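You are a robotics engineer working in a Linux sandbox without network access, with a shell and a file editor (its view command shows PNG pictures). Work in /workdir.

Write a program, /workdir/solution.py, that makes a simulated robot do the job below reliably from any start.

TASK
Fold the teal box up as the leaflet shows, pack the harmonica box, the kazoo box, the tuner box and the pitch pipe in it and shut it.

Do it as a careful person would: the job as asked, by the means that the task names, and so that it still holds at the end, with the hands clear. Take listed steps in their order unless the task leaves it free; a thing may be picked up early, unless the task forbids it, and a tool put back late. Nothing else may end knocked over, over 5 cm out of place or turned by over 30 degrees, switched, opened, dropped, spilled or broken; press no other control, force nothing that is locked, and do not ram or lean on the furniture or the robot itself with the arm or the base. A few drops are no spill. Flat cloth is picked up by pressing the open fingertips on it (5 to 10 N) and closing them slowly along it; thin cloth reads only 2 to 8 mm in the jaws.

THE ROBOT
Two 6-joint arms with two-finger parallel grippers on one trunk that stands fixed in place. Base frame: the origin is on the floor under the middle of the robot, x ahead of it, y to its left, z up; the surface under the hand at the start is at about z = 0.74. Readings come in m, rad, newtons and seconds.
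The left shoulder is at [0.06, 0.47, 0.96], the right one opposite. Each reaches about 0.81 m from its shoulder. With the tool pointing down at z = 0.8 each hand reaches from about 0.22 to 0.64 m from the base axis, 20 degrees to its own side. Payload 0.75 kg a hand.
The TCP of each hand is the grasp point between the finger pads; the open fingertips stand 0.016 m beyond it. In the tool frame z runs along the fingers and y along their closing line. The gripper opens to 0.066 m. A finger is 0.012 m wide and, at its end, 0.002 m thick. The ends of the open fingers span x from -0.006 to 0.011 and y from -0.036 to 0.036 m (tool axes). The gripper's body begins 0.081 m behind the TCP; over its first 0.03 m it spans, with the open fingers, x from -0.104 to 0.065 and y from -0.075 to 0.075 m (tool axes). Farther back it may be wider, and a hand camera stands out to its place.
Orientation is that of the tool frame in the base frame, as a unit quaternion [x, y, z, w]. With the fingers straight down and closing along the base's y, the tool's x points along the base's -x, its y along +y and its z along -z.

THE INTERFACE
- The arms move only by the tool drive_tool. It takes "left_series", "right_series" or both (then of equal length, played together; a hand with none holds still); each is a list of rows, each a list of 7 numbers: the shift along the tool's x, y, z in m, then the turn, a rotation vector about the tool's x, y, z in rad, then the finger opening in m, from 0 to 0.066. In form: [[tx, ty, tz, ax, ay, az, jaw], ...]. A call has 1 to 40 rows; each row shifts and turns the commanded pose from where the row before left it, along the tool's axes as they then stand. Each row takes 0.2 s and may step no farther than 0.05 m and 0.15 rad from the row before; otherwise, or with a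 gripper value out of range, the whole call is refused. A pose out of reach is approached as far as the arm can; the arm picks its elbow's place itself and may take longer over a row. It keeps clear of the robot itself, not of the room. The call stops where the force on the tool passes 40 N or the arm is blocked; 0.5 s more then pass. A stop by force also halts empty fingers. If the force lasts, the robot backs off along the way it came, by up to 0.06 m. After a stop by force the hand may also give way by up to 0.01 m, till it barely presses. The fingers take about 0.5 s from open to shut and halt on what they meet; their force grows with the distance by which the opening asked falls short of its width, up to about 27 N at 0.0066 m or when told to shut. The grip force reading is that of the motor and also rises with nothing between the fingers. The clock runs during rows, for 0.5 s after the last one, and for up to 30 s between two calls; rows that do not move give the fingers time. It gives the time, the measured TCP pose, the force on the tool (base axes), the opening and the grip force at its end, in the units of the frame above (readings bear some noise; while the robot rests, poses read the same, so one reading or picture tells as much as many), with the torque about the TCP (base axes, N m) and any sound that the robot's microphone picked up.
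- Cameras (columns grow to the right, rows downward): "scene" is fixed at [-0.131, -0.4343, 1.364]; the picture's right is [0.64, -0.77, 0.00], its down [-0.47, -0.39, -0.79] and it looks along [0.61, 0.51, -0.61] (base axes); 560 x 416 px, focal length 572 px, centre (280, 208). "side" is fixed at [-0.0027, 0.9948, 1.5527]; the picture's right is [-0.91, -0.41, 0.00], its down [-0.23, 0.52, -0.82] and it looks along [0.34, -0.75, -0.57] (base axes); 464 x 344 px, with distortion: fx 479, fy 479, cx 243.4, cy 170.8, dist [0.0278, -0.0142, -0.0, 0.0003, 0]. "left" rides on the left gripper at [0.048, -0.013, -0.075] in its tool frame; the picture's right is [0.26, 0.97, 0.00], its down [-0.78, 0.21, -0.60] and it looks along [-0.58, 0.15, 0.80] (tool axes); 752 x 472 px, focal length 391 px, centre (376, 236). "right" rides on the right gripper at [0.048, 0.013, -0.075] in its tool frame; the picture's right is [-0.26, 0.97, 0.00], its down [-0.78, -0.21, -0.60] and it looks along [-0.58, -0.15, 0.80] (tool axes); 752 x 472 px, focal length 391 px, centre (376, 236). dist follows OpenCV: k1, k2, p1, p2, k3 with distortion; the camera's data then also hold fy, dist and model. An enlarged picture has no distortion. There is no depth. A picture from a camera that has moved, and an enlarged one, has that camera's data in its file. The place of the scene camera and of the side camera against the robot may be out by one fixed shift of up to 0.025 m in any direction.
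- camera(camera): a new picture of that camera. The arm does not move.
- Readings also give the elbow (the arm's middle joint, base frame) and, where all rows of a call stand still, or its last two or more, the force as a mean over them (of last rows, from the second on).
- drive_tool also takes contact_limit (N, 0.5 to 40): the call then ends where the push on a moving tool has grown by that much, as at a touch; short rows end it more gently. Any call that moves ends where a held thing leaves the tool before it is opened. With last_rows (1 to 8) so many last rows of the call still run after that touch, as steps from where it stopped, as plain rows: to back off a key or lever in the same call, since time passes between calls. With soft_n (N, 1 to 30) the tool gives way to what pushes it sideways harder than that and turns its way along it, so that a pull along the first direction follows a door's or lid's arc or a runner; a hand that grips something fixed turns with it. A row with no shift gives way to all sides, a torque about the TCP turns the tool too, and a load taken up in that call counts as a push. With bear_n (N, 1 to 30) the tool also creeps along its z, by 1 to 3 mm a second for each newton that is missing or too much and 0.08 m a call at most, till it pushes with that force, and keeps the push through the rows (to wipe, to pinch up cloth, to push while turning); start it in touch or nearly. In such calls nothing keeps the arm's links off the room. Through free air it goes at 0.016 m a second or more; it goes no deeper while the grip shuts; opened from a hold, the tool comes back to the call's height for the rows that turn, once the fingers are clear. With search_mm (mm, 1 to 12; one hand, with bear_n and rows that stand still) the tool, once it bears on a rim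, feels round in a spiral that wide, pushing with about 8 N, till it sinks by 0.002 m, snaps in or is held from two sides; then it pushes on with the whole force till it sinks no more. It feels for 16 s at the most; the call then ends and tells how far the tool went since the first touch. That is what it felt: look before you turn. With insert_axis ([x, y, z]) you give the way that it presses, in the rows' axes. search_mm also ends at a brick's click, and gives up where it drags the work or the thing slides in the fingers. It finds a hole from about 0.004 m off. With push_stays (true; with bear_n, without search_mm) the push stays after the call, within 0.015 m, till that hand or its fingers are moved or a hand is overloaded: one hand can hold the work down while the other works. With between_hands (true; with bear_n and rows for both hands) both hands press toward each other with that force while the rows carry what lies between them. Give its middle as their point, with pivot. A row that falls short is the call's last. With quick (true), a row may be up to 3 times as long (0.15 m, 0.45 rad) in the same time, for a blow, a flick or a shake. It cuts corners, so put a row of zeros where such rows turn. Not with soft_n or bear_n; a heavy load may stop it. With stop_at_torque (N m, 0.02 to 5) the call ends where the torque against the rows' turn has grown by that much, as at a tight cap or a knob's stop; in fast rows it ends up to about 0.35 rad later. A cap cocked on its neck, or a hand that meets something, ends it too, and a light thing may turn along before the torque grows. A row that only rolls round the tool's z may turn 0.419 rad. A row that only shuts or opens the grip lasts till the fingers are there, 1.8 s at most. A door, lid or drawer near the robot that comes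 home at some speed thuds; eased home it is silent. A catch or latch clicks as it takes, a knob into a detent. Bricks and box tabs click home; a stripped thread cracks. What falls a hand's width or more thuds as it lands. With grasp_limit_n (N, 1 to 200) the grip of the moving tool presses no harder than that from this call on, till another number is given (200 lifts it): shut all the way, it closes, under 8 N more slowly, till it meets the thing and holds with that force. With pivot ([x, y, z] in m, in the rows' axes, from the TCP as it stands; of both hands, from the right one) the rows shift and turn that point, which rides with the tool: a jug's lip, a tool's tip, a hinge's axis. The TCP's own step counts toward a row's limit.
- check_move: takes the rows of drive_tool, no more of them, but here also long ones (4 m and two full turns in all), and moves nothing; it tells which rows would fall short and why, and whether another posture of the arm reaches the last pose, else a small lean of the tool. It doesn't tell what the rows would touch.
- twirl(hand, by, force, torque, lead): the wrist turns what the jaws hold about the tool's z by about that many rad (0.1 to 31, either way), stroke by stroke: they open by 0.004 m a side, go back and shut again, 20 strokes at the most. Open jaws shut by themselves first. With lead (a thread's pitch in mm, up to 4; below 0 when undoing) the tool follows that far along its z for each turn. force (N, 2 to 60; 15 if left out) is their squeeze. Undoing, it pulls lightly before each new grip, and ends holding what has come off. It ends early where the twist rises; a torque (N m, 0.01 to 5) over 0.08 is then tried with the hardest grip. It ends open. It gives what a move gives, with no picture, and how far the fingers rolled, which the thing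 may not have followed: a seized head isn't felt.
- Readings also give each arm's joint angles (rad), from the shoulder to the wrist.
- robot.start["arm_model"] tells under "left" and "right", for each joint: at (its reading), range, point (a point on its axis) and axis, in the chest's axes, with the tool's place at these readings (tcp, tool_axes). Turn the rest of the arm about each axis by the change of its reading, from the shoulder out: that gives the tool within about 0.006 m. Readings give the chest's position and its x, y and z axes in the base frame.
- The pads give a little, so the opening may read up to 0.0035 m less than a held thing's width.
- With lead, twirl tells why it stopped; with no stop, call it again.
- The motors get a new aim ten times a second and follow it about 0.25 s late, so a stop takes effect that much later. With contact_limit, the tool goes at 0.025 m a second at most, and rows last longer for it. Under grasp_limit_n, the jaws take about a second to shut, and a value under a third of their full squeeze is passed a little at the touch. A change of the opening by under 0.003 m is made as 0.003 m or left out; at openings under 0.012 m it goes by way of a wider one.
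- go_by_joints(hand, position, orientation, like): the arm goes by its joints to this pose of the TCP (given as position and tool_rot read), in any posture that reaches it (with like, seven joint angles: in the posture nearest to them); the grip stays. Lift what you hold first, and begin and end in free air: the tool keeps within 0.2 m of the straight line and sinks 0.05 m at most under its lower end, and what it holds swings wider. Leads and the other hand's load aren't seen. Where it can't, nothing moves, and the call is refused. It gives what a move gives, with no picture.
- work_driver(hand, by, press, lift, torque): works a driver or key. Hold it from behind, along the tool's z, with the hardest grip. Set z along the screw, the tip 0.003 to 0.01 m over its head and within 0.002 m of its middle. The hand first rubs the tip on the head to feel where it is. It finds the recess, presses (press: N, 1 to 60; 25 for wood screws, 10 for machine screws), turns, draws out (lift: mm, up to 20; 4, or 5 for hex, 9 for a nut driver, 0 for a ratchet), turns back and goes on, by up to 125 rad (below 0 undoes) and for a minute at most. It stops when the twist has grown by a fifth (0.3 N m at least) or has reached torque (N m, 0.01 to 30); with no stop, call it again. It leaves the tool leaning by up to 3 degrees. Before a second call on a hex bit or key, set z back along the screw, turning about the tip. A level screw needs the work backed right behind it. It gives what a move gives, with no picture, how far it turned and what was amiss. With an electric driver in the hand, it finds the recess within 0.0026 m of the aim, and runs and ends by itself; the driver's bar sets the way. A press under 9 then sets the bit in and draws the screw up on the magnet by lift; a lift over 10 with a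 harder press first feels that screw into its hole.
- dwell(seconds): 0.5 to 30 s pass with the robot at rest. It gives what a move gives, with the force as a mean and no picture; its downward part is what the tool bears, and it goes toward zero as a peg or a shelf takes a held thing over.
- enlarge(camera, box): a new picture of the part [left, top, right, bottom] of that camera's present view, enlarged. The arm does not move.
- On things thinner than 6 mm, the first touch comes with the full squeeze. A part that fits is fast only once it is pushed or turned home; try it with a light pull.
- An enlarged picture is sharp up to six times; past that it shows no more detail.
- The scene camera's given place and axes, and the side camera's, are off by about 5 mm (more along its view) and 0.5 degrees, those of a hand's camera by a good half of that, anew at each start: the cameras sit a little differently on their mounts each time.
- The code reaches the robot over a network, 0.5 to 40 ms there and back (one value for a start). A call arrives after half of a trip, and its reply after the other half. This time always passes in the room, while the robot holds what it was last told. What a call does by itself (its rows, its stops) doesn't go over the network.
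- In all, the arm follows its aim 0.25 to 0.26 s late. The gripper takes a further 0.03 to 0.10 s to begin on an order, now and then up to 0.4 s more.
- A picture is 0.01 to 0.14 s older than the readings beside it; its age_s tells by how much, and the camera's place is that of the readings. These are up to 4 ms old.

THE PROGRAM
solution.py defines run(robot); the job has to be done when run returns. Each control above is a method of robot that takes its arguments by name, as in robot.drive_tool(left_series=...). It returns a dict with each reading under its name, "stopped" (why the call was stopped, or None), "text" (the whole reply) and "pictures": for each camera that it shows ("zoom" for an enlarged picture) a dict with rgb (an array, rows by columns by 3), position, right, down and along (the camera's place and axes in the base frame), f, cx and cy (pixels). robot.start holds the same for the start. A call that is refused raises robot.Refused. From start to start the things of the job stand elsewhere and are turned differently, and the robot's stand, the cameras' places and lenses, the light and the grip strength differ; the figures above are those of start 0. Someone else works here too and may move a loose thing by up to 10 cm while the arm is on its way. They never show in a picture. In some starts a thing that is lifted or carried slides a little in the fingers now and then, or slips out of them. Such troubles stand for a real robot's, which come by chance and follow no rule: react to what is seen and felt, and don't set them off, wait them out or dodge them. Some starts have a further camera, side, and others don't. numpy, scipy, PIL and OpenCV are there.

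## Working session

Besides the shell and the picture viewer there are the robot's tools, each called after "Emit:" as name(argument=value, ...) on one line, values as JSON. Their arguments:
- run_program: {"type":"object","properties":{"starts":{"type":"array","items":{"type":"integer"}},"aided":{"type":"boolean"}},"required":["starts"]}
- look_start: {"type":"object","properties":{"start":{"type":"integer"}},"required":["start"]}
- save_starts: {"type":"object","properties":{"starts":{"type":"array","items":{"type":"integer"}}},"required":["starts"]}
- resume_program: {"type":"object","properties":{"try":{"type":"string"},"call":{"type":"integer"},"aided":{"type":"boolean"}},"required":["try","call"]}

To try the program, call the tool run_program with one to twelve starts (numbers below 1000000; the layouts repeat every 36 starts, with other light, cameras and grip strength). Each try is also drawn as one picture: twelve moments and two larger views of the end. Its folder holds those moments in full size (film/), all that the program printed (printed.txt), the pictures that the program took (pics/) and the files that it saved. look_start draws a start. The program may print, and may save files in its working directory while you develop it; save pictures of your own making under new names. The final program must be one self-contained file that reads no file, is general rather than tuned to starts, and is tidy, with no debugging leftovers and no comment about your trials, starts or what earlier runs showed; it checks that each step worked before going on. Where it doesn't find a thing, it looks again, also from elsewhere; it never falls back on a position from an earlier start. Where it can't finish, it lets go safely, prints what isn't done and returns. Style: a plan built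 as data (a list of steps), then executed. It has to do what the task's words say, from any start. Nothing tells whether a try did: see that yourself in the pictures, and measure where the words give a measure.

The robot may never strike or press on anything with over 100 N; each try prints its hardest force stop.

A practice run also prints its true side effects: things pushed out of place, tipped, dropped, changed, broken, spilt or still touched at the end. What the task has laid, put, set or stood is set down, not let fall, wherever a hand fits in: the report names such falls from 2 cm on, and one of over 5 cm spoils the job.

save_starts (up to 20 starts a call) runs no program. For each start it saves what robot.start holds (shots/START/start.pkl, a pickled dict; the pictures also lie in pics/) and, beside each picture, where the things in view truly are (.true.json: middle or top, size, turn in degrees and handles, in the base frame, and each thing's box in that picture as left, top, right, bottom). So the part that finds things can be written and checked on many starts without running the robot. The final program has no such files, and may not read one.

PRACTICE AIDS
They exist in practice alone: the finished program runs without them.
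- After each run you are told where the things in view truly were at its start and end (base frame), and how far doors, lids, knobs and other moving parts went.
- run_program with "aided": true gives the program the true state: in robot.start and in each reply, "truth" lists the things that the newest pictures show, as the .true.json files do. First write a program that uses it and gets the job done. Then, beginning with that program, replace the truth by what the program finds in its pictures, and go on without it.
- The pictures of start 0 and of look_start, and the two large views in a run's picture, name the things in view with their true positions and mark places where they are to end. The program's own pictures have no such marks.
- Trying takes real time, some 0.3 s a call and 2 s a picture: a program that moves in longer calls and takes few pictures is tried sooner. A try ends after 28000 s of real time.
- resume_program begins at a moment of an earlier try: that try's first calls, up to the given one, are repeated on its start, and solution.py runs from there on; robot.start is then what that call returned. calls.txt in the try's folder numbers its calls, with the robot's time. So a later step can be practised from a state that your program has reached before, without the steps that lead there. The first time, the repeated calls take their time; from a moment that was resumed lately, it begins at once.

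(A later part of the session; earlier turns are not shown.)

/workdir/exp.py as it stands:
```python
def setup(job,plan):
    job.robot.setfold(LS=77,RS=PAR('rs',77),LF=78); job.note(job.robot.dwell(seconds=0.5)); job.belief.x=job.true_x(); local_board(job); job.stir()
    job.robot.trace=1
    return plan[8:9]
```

```bash
cd /workdir && ls && wc -l core.py see.py job.py dev.py exp.py lsim.py && cat mk.sh batch.sh lg.sh
```

```text
an1.py
an2.py
an3.py
an4.py
an5.py
batch.sh
core.py
dev.py
eartab.py
exp.py
exp_side.py
fake.py
job.py
last.sh
lay.py
lg.sh
lib0.py
lsim.py
mk.sh
mont.py
old_prim_sweep.py
outl.py
pics
prim.py
prim_043.py
reach.py
rect.py
runs
see.py
shots
solution.py
start0
t1.py
t2.py
t3.py
tmp
top.py
vis0.py
  253 core.py
  327 see.py
  910 job.py
   90 dev.py
    4 exp.py
  213 lsim.py
 1797 total
cat core.py see.py job.py dev.py exp.py > solution.py
[ -n "$1" ] && OMP_NUM_THREADS=1 OPENBLAS_NUM_THREADS=1 python3 lsim.py $1 ${2:-0}
# sh batch.sh "starts" : local runs, two at a time, logs in tmp/L<start>.txt
cp solution.py tmp/sol_batch.py
echo $1 | tr ' ' '\n' | xargs -P 2 -I{} sh -c 'W={} SOL=/workdir/tmp/sol_batch.py OMP_NUM_THREADS=1 OPENBLAS_NUM_THREADS=1 python3 lsim.py {} ${SEED:-0} > tmp/L{}.txt 2>&1'
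for s in $1; do echo "$s: $(grep -c STOP tmp/L$s.txt) stops; $(grep -h TOUCH tmp/L$s.txt | tr -d '\n' | sed 's/SOUND//g;s/  */ /g' | cut -c1-100) $(grep '^[0-9]* == ' tmp/L$s.txt | tail -2 | head -1 | cut -c1-32) $(grep FAILED tmp/L$s.txt | cut -c8-220)"; done
d=$(ls -d runs/* | tail -1); echo $d; cut -c1-${1:-190} $d/log.txt; tail -4 $d/printed.txt | cut -c1-300
```

```bash
cd /workdir && cat core.py
```

```text
import re

import numpy as np
from scipy.spatial.transform import Rotation as Rot

HANDS = ('left', 'right')
UP = np.array([0.0, 0.0, 1.0])
DOWN = np.diag([-1.0, 1.0, -1.0])
OPEN = 0.066
JOINTS = [0, 1, 3, 4, 5, 6]


def turn(v):
    v = np.asarray(v, float)
    a = np.sqrt(v @ v)
    if a < 1e-12:
        return np.eye(3)
    x, y, z = v / a
    K = np.array([[0, -z, y], [z, 0, -x], [-y, x, 0]])
    return np.eye(3) + np.sin(a) * K + (1 - np.cos(a)) * K @ K


def turn_of(R):
    return Rot.from_matrix(R).as_rotvec()


def unit(v):
    v = np.asarray(v, float)
    return v / np.linalg.norm(v)


def Rx(deg):
    return turn([np.radians(deg), 0, 0])


def Ry(deg):
    return turn([0, np.radians(deg), 0])


def Rz(deg):
    return turn([0, 0, np.radians(deg)])


def halves(row):
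    shift, spin = np.array(row[:3]) / 2, np.array(row[3:6]) / 2
    return [[float(x) for x in np.r_[t, spin, row[6]]] for t in (shift, turn(spin).T @ shift)]


class Unreachable(Exception):
    pass


class Arm:
    """Kinematics of one arm, and the aims that bring it to a pose in spite of its friction."""
    GIVE = np.array([6.5, 3.6, 4.2, 15, 15, 50]) / 1000
    MAX_REACH = 0.596

    def __init__(self, name, start):
        model, chest = start['arm_model'][name], np.array(start['chest position'])
        self.name = name
        self.q0 = np.array(model['at'])[JOINTS]
        self.points = np.array(model['point'])[JOINTS] + chest
        self.axes = np.array([unit(model['axis'][j]) for j in JOINTS])
        self.limits = np.array(model['range'])[JOINTS]
        self.p0 = np.array(model['tcp']) + chest
        self.R0 = Rot.from_matrix(np.array(model['tool_axes']).T).as_matrix()
        self.shoulder = self.points[1]
        self.offset = np.zeros(6)
        self.q = self.q0.copy()
        self.goal = self.q0.copy()
        self.aim = self.fk(self.q0)
        self.sense = np.zeros(6)
        self.trim = np.zeros(6)
        self.push = np.zeros(3)
        self.jaw = self.jaw_sent = OPEN
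        self.lost = False

    def chain(self, q):
        R, t, axes, points = np.eye(3), np.zeros(3), [], []
        for axis, point, angle in zip(self.axes, self.points, q - self.q0):
            axes.append(R @ axis)
            points.append(R @ point + t)
            r = turn(axis * angle)
            t, R = t + R @ (point - r @ point), R @ r
        return R @ self.p0 + t, R @ self.R0, np.array(axes), np.array(points)

    def fk(self, q):
        return self.chain(q)[:2]

    def jacobian(self, q):
        p, R, axes, points = self.chain(q)
        return p, R, np.vstack([np.cross(axes, p - points).T, axes.T])

    def ik(self, p, R, q):
        if np.linalg.norm(p - 0.2 * R[:, 2] - self.shoulder) > self.MAX_REACH:
            raise Unreachable('%s arm: too far' % self.name)
        q = np.array(q, float)
        for _ in range(60):
            p1, R1, J = self.jacobian(q)
            e = np.r_[p - p1, turn_of(R @ R1.T)]
            if np.abs(e).max() < 2e-5:
                if (q < self.limits[:, 0] + 0.04).any() or (q > self.limits[:, 1] - 0.04).any():
                    raise Unreachable('%s arm: joint at its end %s' % (self.name, q.round(2)))
                return q
            d = np.linalg.solve(J.T @ J + 1e-6 * np.eye(6), J.T @ e)
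            q += d * min(1, 0.3 / np.abs(d).max())
        raise Unreachable('%s arm: no posture' % self.name)

    def posture(self, p, R):
        """Joint angles for a pose, elbow up and wrist unflipped."""
        d = (p - 0.2 * R[:, 2] - self.shoulder)[:2]
        heading = np.arctan2(d[1], d[0])
        seed = np.array([heading, 0.4, 1.2, 0, 1.5, 0])
        twist = Rot.from_matrix(self.fk(seed)[1].T @ R).as_quat()
        seed[5] = (2 * np.arctan2(twist[2], twist[3]) * np.sign(self.axes[5] @ self.R0[:, 2]) + np.pi) % (2 * np.pi) - np.pi
        return self.ik(p, R, seed) - self.offset

    def pose(self):
        return self.fk(self.q + self.offset)

    def target(self):
        return self.fk(self.goal + self.offset)

    def lag(self, q):
        """Middle and half width of the band in which each joint comes to rest beside its aim."""
        p, R, axes, points = self.chain(q)
        masses = [(0.8, 0.3 * points[1] + 0.7 * points[2]), (0.9, points[3]), (0.7, p - 0.11 * R[:, 2])]
        load = sum(9.81 * m * np.linalg.norm((c - self.shoulder)[:2]) for m, c in masses)
        half = 0.00205 * load
        return np.array([0, 0.004 + half, 0.008, 0, 0, 0]), np.array([0.002, half, 0.008, 0.003, 0.004, 0.0035])

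    def row(self, q, jaw, push):
        """The row that takes the joints on to q while the tool pushes with the force push."""
        self.sense = np.clip(self.sense + (q - self.goal) / 0.002, -1, 1)
        self.goal, self.jaw, self.push = q, jaw, push
        middle, half = self.lag(q)
        torque = self.jacobian(q)[2][:3].T @ push
        sense = self.sense.copy()
        sense[1:3] += (np.sign(torque) - sense)[1:3] * np.clip(-push[2] / 8, 0, 1)
        aim = q - middle + half * sense + self.trim + self.GIVE * torque
        (p0, R0), (p1, R1) = self.aim, self.fk(aim)
        self.aim = p1, R1
        if abs(jaw - self.jaw_sent) >= 0.003 or jaw in (0, OPEN):
            self.jaw_sent = jaw
        return [float(x) for x in np.r_[R0.T @ (p1 - p0), turn_of(R0.T @ R1), self.jaw_sent]]


class Rig:
    def __init__(self, robot):
        self.robot = robot
        self.arm = {h: Arm(h, robot.start) for h in HANDS}
        self.note(robot.start)

    def note(self, reply):
        if 'clock' in reply:
            self.last = reply
            for h, arm in self.arm.items():
                arm.q = np.array(reply[h + '_joint angles'])[JOINTS]
        return reply

    def sync(self, hand, q=None):
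        """Go by the joints, which also makes the commanded pose known again."""
        arm = self.arm[hand]
        q = arm.q if q is None else q
        p, R = arm.fk(q)
        self.note(self.robot.go_by_joints(hand=hand, position=p.tolist(), orientation=Rot.from_matrix(R).as_quat().tolist(),
                                          like=np.insert(q, 2, 0.0).tolist()))
        arm.aim, arm.goal, arm.trim, arm.push, arm.lost = (p, R), arm.q.copy(), np.zeros(6), np.zeros(3), False

    def path(self, hand, marks, step=0.025):
        """Joint rows through marks, each (position, rotation, jaw, push); None keeps a value."""
        arm = self.arm[hand]
        (p0, R0), jaw0, push0, q, rows = arm.target(), arm.jaw, arm.push, arm.goal, []
        for mark in marks:
            mark = tuple(mark) + (None,) * (5 - len(mark))
            p, R, jaw, push, pace = (a if m is None else m for m, a in zip(mark, (p0, R0, jaw0, push0, step)))
            p, push, w = np.asarray(p, float), np.asarray(push, float), turn_of(R @ R0.T)
            n = max(1, int(np.ceil(max(np.linalg.norm(p - p0) / pace, np.linalg.norm(w) / min(0.1 if pace < 0.03 else 0.14, pace * 10),
                                       np.linalg.norm(push - push0) / 6))))
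            for u in np.arange(1, n + 1) / n:
                q = arm.ik(p0 + (p - p0) * u, turn(w * u) @ R0, q + arm.offset) - arm.offset
                rows.append((q, jaw0 + (jaw - jaw0) * u, push0 + (push - push0) * u))
            p0, R0, jaw0, push0 = p, R, jaw, push
        return rows

    def play(self, paths, holding=False, **options):
        """Send rows to the hands; gives the reason if they were stopped."""
        n = max(len(rows) for rows in paths.values())
        done = 0
        while done < n:
            before = {h: dict(vars(self.arm[h])) for h in paths}
            series, sent = {h + '_series': [] for h in paths}, []
            while done < n and len(sent) < 39:
                rows = {h: self.arm[h].row(*way[min(done, len(way) - 1)]) for h, way in paths.items()}
                long = any(np.linalg.norm(r[:3]) > 0.049 or np.linalg.norm(r[3:6]) > 0.149 for r in rows.values())
                for h, r in rows.items():
                    series[h + '_series'] += halves(r) if long else [r]
                done += 1
                sent += [done] * (1 + long)
            verdict = self.robot.check_move(**series)['text']
            if 'short' in verdict:
                for h in paths:
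                    vars(self.arm[h]).update(before[h])
                raise Unreachable(verdict)
            stopped = self.note(self.robot.drive_tool(**series, **options))['stopped']
            if stopped:
                for h in paths:
                    arm = self.arm[h]
                    arm.aim = arm.fk(arm.q - arm.lag(arm.q)[0])
                    arm.goal, arm.trim, arm.push, arm.lost = arm.q.copy(), np.zeros(6), np.zeros(3), True
                row = re.search(r'in row (\d+)', stopped)
                if holding or 'held thing' not in stopped or not row:
                    return stopped
                done = sent[int(row.group(1)) - 1]

    def move(self, hand, *marks, step=0.025, **options):
        return self.play({hand: self.path(hand, marks, step)}, **options)

    def travel(self, hand, mark):
        """Go through free air, joint by joint, to a mark."""
        arm = self.arm[hand]
        if arm.lost:
            self.sync(hand)
        q0, q1 = arm.goal, arm.posture(*mark[:2])
        way = [arm.fk(q0 + (q1 - q0) * u) for u in np.linspace(0, 1, 11)]
        n = 1 + int(10 * max(max(np.linalg.norm(b[0] - a[0]) / 0.035, np.linalg.norm(turn_of(b[1] @ a[1].T)) / 0.11)
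                             for a, b in zip(way, way[1:])))
        floor, rows = min(way[0][0][2], way[-1][0][2]), []
        for u in np.arange(1, n + 1) / n:
            q = q0 + (q1 - q0) * u
            p, R = arm.fk(q)
            rows.append((arm.ik(np.r_[p[:2], floor], R, q) if p[2] < floor - 0.001 else q, mark[2], np.zeros(3)))
        return self.play({hand: rows})

    def both(self, left, right, step=0.025):
        return self.play({'left': self.path('left', left, step), 'right': self.path('right', right, step)})

    def settle(self, hand, tolerance=0.0012, tries=4):
        """Trim the aim till the free hand stands where it was sent."""
        arm = self.arm[hand]
        goal = arm.goal.copy()
        for _ in range(tries):
            miss = arm.target()[0] - arm.pose()[0]
            if np.linalg.norm(miss) < tolerance:
                break
            d = goal - arm.q
            d[:3] = np.linalg.solve(arm.jacobian(arm.q)[2][:3, :3], miss)
            d[3:] = 0
            middle, half = arm.lag(goal)
            onward = np.where(np.abs(d) > 0.0012, np.sign(d), arm.sense)
            arm.trim = np.clip(arm.trim + np.where(onward * arm.sense > 0, 0.9, 0.6) * d, -0.02, 0.02)
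            arm.sense = onward
            self.play({hand: [(goal, arm.jaw, arm.push)]})
```

```bash
cd /workdir && cat see.py
```

```text
import cv2
from scipy.spatial import ConvexHull

TABLE = 0.74


def rectangle(x0, x1, y0, y1):
    return [(x0, y0), (x1, y0), (x1, y1), (x0, y1)]


def mirrored(outline):
    return [(-x, y) for x, y in outline[::-1]]


def blank():
    """The panels of the blank: parent, a point of the crease, its axis and convex outlines (mm, in the flat)."""
    tab = [(38.3, -181.3), (68.3, -181.3), (71.3, -178.3), (35.3, -178.3)]
    panels = {
        'floor': (None, (0, 0), (1, 0), [rectangle(-96.5, 96.5, -76.5, 76.5)]),
        'front wall': ('floor', (0, -76.5), (-1, 0), [rectangle(-98.5, 98.5, -124.6, -76.5)]),
        'wall top': ('front wall', (0, -124.6), (-1, 0), [rectangle(-94, 94, -131.5, -124.6)]),
        'inner wall': ('wall top', (0, -131.5), (-1, 0),
                       [[(-91, -178.3), (91, -178.3), (94, -131.5), (-94, -131.5)], tab, mirrored(tab)]),
        'back wall': ('floor', (0, 76.5), (1, 0), [rectangle(-96.7, 96.7, 76.5, 124.5)]),
        'lid': ('back wall', (0, 124.5), (1, 0), [rectangle(-93, 93, 124.5, 267.5)]),
        'lid flap': ('lid', (0, 267.5), (1, 0), [[(-87.3, 267.5), (87.3, 267.5), (75.5, 307.3), (-75.5, 307.3)]])}
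    for side, sx in (('left ', -1), ('right ', 1)):
        on = mirrored if sx < 0 else list
        panels[side + 'side'] = ('floor', (96.5 * sx, 0), (0, -sx), [on(rectangle(96.5, 145, -74, 74))])
        panels[side + 'front ear'] = (side + 'side', (0, -73.3), (-1, 0),
                                      [on([(100.3, -133.2), (132.7, -133.2), (143, -113.3), (143, -73.3), (100.3, -73.3)])])
        panels[side + 'back ear'] = (side + 'side', (0, 73.3), (1, 0),
                                     [on([(100.3, 73.3), (143, 73.3), (143, 108.2), (132.7, 128.2), (100.3, 128.2)])])
        panels[side + 'lid wing'] = ('lid', (92.5 * sx, 0), (0, -sx),
                                     [on([(93, 131), (100, 133.5), (108, 138.5), (115.5, 146), (123, 157), (132, 176),
                                          (132, 245.5), (93, 261)])])
    return panels


PANELS = blank()
CREASES = list(PANELS)[1:]


class Piece:
    """A convex piece of card: its bounding planes and points along its outline, in the flat."""

    def __init__(self, panel, outline):
        self.panel = panel
        corners = np.array(outline, float) / 1000
        sides = np.roll(corners, -1, 0) - corners
        lengths = np.linalg.norm(sides, axis=1)
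        out = np.c_[sides[:, 1] / lengths, -sides[:, 0] / lengths, 0 * lengths]
        self.corners = np.array([(x, y, z) for x, y in corners for z in (0, 0.003)])
        self.normals = np.vstack([out, UP, -UP])
        self.levels = np.r_[(out[:, :2] * corners).sum(1), 0.003, 0]
        self.beyond = np.c_[corners + sides / 2, 0.0015 + 0 * lengths] + 0.0045 * out
        self.cut = np.zeros(len(self.normals), bool)
        spots = [(i, s) for i, length in enumerate(lengths) for s in np.linspace(0.003, length - 0.003, int(length / 0.005))]
        self.edge = np.repeat([i for i, s in spots], 2)
        self.points = np.array([np.r_[corners[i] + sides[i] * s / lengths[i], z] for i, s in spots for z in (0, 0.003)])

    def holds(self, points):
        return (points @ self.normals.T < self.levels).all(1)


PIECES = [Piece(name, outline) for name, panel in PANELS.items() for outline in panel[3]]
for _piece in PIECES:
    _piece.cut[:-2] = ~np.any([other.holds(_piece.beyond) for other in PIECES], 0)


def unfold(place, angles):
    """Pose of every panel, and the twists of the creases, for a place (x, y, yaw) and crease angles."""
    poses, twists = {'floor': (turn(place[2] * UP), np.r_[place[:2], TABLE])}, []
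    for name, angle in zip(CREASES, angles):
        parent, point, axis, _ = PANELS[name]
        (R, t), point, axis = poses[parent], np.r_[point, 1.5] / 1000, np.r_[axis, 0.0]
        r = turn(axis * angle)
        poses[name] = R @ r, t + R @ (point - r @ point)
        twists.append(twist(R @ axis, R @ point + t))
    return poses, np.array(twists)


def twist(axis, point):
    return np.r_[np.cross(point, axis), axis]


def hangs_on(name):
    return [] if name == 'floor' else [CREASES.index(name)] + hangs_on(PANELS[name][0])


def first_hit(eye, rays, poses):
    """For each ray the piece that it meets first (-1 for none), and whether it ends on anything but teal."""
    near, which, bare = np.full(len(rays), np.inf), np.full(len(rays), -1), np.ones(len(rays), bool)
    for k, piece in enumerate(PIECES):
        R, t = poses[piece.panel]
        rate = rays @ R @ piece.normals.T + 1e-12
        s = (piece.levels - piece.normals @ (R.T @ (eye - t))) / rate
        entry = np.where(rate < 0, s, -np.inf)
        hit = (entry.max(1) < np.where(rate > 0, s, np.inf).min(1)) & (entry.max(1) > 0) & (entry.max(1) < near)
        near[hit], which[hit], bare[hit] = entry[hit].max(1), k, piece.cut[entry[hit].argmax(1)]
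    return which, bare


FINGER = np.array([(x, y, z) for xs, ys, z in (((-4, 8), (-0.5, 3), 17.5), ((-25, 24), (4, 30), -50)) for x in xs for y in ys]) / 1000


class View:
    """A picture with even colours, and the place from which it was taken."""

    def __init__(self, picture, gain):
        self.rgb = cv2.GaussianBlur(picture['rgb'].astype(np.float32) * gain, (0, 0), 0.7)
        self.f, self.centre = picture['f'], np.array([picture['cx'], picture['cy']]) - 0.5
        self.eye = np.array(picture['position'], float)
        self.R = Rot.from_matrix(np.column_stack([picture['right'], picture['down'], picture['along']])).as_matrix()
        self.open = np.ones(self.rgb.shape[:2], np.float32)
        red, green, blue = cv2.split(self.rgb)
        self.teal = np.minimum(green, 1.15 * blue) - red - 2 * np.maximum(blue - 1.15 * green, 0)
        self.teal_share = self.teal / (green + 14)

    def ride(self, p, R, gap):
        """Note how the camera sits on the tool, and blank out the fingers."""
        self.mount = R.T @ (self.eye - p), R.T @ self.R
        for sign in (1, -1):
            finger = ((FINGER + [0, gap / 2, 0]) * [1, sign, 1]) @ R.T + p
            outline = cv2.convexHull(self.pixels(finger)[0].astype(np.int32))
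            cv2.fillConvexPoly(self.open, outline, 0)
            cv2.polylines(self.open, [outline], True, 0, 25)

    def pixels(self, points):
        local = (points - self.eye) @ self.R
        depth = np.maximum(local[..., 2], 0.004)
        return local[..., :2] / depth[..., None] * self.f + self.centre, depth

    def rays(self, pixels):
        return np.c_[(pixels - self.centre) / self.f, np.ones(len(pixels))] @ self.R.T

    def read(self, image, pixels):
        if pixels.size == 0:
            return np.zeros(pixels.shape[:2])
        return cv2.remap(image, pixels.astype(np.float32), None, cv2.INTER_LINEAR)

    def colours(self):
        """Hue in degrees, how surely there is a colour at all, and brightness against that of the table."""
        hue, saturation, value = cv2.split(cv2.cvtColor(self.rgb, cv2.COLOR_RGB2HSV))
        light = np.percentile(value[(saturation < 0.25) & (self.open > 0)], 75)
        return hue, np.clip((saturation * value - 9) / 14, 0, 1), value / light

    def outline(self, poses):
        """Points of the box where teal should give way to something else in this picture, with normals that way."""
        rows = []
        for k, piece in enumerate(PIECES):
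            R, t = poses[piece.panel]
            rows.append(np.c_[piece.points @ R.T + t, np.cross(UP, piece.normals[piece.edge]) @ R.T, 20 * k + piece.edge])
        rows = np.vstack(rows)
        at, depth = self.pixels(rows[:, :3])
        normal = (self.pixels(rows[:, :3] + 1e-4 * rows[:, 3:6])[0] - at) @ [[0, 1], [-1, 0]]
        normal /= np.linalg.norm(normal, axis=1)[:, None] + 1e-12
        across = at + np.array([-2.7, -0.7, 0.7, 2.7])[:, None, None] * normal
        keep = (depth > 0.05) & (self.read(self.open, across).min(0) > 0.99)
        rows, at, depth, normal = (a[keep] for a in (rows, at, depth, normal))
        hit, bare = (a.reshape(4, -1) for a in first_hit(self.eye, self.rays(across[:, keep].reshape(-1, 2)), poses))
        line = rows[:, 6].astype(int)
        keep = (bare[0] == bare[1]) & (bare[1] != bare[2]) & (bare[2] == bare[3]) & (hit[1:3] == line // 20).any(0)
        normal[bare[0]] *= -1
        return tuple(a[keep] for a in (rows[:, :3], line, at, depth, normal))

    def crossings(self, at, normal, reach):
        """Up to four places along each normal, nearest first, where teal ends."""
        steps = np.arange(-reach - 4, reach + 4.5, 0.5)
        line = at[:, None] + steps[:, None] * normal[:, None]
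        amount, share, seen = (self.read(image, line) for image in (self.teal, self.teal_share, self.open))
        teal = share > 0.22
        i, k = np.nonzero(teal[:, 3:-12] & teal[:, 7:-8] & ~teal[:, 8:-7] & (seen[:, :-15] > 0.99) & (seen[:, 15:] > 0.99))
        near = amount[i[:, None], k[:, None] + np.arange(2, 13)]
        high, low = near[:, :4].max(1, initial=0), np.maximum(near[:, 6:].min(1, initial=255), -10)
        near = np.minimum.accumulate(np.where(np.arange(11) < near[:, :4].argmax(1)[:, None], high[:, None], near), 1)
        level = (high + low)[:, None] / 2
        where = steps[k + 2] + 0.5 * np.clip((near[:, :-1] - level) / (near[:, :-1] - near[:, 1:] + 1e-6), 0, 1).sum(1)
        found = np.full((len(at), 4), 1e3)
        count = np.zeros(len(at), int)
        for j in np.argsort(np.abs(where)):
            if count[i[j]] < 4 and high[j] - low[j] > 12:
                found[i[j], count[i[j]]] = where[j]
                count[i[j]] += 1
        return found


def match(views, solids, score, middle, radius, yaws, cell):
    """Where near a middle, and how turned, convex solids best cover the pixels of a score; gives shift, turn and merit."""
    size = max(np.linalg.norm((solid - middle)[:, :2], axis=1).max() for solid in solids) + 0.02
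    size += max((solid[:, 2] - middle[2]).max() for solid in solids)
    half, n = int(size / cell), int(radius / cell)
    grid = np.arange(-half - n, half + n + 1) * cell
    plane = middle + np.stack(np.broadcast_arrays(grid[None], grid[:, None], 0), -1)
    total, area = np.zeros((len(yaws), 2 * n + 1, 2 * n + 1)), 0
    for view in views:
        flat = view.read(score(view) * view.open, view.pixels(plane)[0])
        for k, yaw in enumerate(yaws):
            shape = np.zeros((2 * half + 1,) * 2, np.uint8)
            for solid in solids:
                rays = (solid - middle) @ Rz(yaw).T + middle - view.eye
                spots = view.eye + rays * ((middle[2] - view.eye[2]) / np.minimum(rays[:, 2], -0.01))[:, None]
                cv2.fillConvexPoly(shape, cv2.convexHull(np.int32(16 * (half + (spots - middle)[:, :2] / cell))), 1, shift=4)
            rim = cv2.dilate(shape, np.ones((7, 7))) - shape
            total[k] += cv2.matchTemplate(flat, np.float32(shape) - 0.5 * np.float32(rim), cv2.TM_CCORR)
        area += shape.sum()
    k, row, column = np.unravel_index(total.argmax(), total.shape)
    return cell * np.array([column - n, row - n, 0]), yaws[k], total.max() / area


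def teal_score(view):
    return np.clip((view.teal_share - 0.15) * 10, -0.3, 1)


def hue_score(middle, width):
    def score(view):
        hue, sure, _ = view.colours()
        return sure * np.where(np.abs((hue - middle + 180) % 360 - 180) < width, 1, -1).astype(np.float32)
    return score


def black_score(view):
    _, sure, light = view.colours()
    return np.float32((1 - sure) * np.clip(3.2 - 4 * light, 0, 1) - sure)


def board_score(view):
    hue, sure, light = view.colours()
    wood = np.where((hue > 27) & (hue < 44), 1, np.where(view.teal_share > 0.1, -1, 0.6))
    return np.float32(np.clip(5 * light - 2, 0, 1) * (sure * wood + sure - 1))


class Belief:
    """What is known of both arms' errors, of the box's place and of its creases, with the uncertainty of it all."""
    ARM = {'left': slice(0, 12), 'right': slice(12, 24)}
    PLACE, ANGLES, SLACK = np.arange(24, 27), np.arange(27, 41), np.arange(41, 47)
    PLAY = np.repeat([0.0005, 0.0015], 3)

    def __init__(self):
        self.x = np.zeros(47)
        arm = [0.012] * 3 + [0.04] * 3 + [0.003] * 3 + [0.005] * 3
        self.P = np.diag(np.r_[arm, arm, 0.03, 0.03, 0.1, [0.002] * 14, self.PLAY] ** 2)

    def loosen(self, index, spread):
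        self.P[index, index] += np.square(spread)

    def unsure(self, crease):
        k = self.ANGLES[CREASES.index(crease)]
        return self.P[k, k] > np.radians(3.5) ** 2

    def solids(self, x):
        poses = unfold(x[self.PLACE], x[self.ANGLES])[0]
        return [piece.corners @ poses[piece.panel][0].T + poses[piece.panel][1] for piece in PIECES]

    def place_camera(self, view, arm, x):
        """Set the view's camera by the state x; gives the twists by which the state moves it."""
        own, slack = x[self.ARM[arm.name]], x[self.SLACK]
        p, R, axes, points = arm.chain(view.joints + own[:6])
        view.eye = p + R @ (view.mount[0] + own[6:9] + slack[:3])
        view.R = R @ turn(own[9:] + slack[3:]) @ view.mount[1]
        loose = [np.r_[axis, 0, 0, 0] for axis in R.T] + [twist(axis, view.eye) for axis in R.T]
        twists = np.zeros((47, 6))
        twists[self.ARM[arm.name]] = [twist(*joint) for joint in zip(axes, points)] + loose
        twists[self.SLACK] = loose
        return twists

    def compare(self, view, arm, x, reach):
        """Offsets of the picture's edges from the box's outline, their spread, and how the state changes them."""
        twists = -self.place_camera(view, arm, x)
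        poses, twists[self.ANGLES] = unfold(x[self.PLACE], x[self.ANGLES])
        twists[self.PLACE] = [np.eye(6)[0], np.eye(6)[1], twist(UP, poses['floor'][1])]
        points, line, at, depth, normal = view.outline(poses)
        pull = np.c_[normal * view.f, -(normal * (at - view.centre)).sum(1)] / depth[:, None] @ view.R.T
        J = np.c_[pull, np.cross(points, pull)] @ twists.T
        piece = line // 20
        J[:, self.ANGLES] *= MOVED_BY[piece]
        noise = np.hypot(0.5, 0.0003 * view.f / depth)
        return view.crossings(at, normal, reach), J, noise, np.sqrt(1 + np.bincount(line)[line] / 3), piece, at

    def fit(self, view, arm, x, widest):
        """Refine x on the picture; gives the state, its covariance, and which outline points found their edge."""
        prior = np.linalg.inv(self.P)
        for width in [w for w in (24, 12, 6, 3) if w < widest] + [1.5, 1.2]:
            found, J, noise, shared, piece, at = self.compare(view, arm, x, 3 * width + 2)
            scale = np.maximum(np.minimum(width, np.sqrt(((J @ self.P) * J).sum(1))), 1.3 * noise)
            step, information = np.zeros(47), prior
            for _ in range(6):
                offset = np.take_along_axis(found, np.abs(found - (J @ step)[:, None]).argmin(1)[:, None], 1)[:, 0]
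                miss = np.abs(offset - J @ step) / scale
                weight = (miss < 4) / (1 + miss ** 2) ** 2 / (np.maximum(noise, scale / 3) * shared) ** 2
                information = prior + J.T @ (J * weight[:, None])
                step = np.linalg.solve(information, J.T @ (weight * offset) + prior @ (self.x - x))
            x = x + step
        return Fit(x, np.linalg.inv(information), np.abs(offset - J @ step) < 2.5 * noise, piece, at)

    def accept(self, fit):
        self.x, self.P = fit.x.copy(), fit.P.copy()
        self.reset(self.SLACK, 0, self.PLAY)

    def reset(self, index, value, spread):
        self.x[index], self.P[index], self.P[:, index] = value, 0, 0
        self.loosen(index, spread)


class Fit:
    """A state fitted to a picture, and which points of the outline found their edge."""

    def __init__(self, x, P, found, piece, at):
        self.x, self.P, self.found, self.piece, self.at = x, P, found, piece, at
        self.merit = 2 * found.sum() - len(found)
        self.good = found.sum() >= max(25, 0.6 * len(found))

    def shows(self, crease, least):
        k = CREASES.index(crease)
        own = self.found[MOVED_BY[self.piece, k]]
        return own.sum() >= max(least, 0.65 * len(own)) and self.P[27 + k, 27 + k] < np.radians(3.5) ** 2


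MOVED_BY = np.array([np.isin(np.arange(14), hangs_on(piece.panel)) for piece in PIECES])


def even_gain(rgb):
    """Gains that make the grey table top grey."""
    pixels = rgb.reshape(-1, 3)[::7].astype(np.float32)
    pixels = pixels[(pixels.min(1) > 0.72 * pixels.max(1)) & (pixels.max(1) > 70) & (pixels.max(1) < 245)]
    grey = np.median(pixels / pixels.mean(1)[:, None], 0)
    return np.float32(1 / grey)
```

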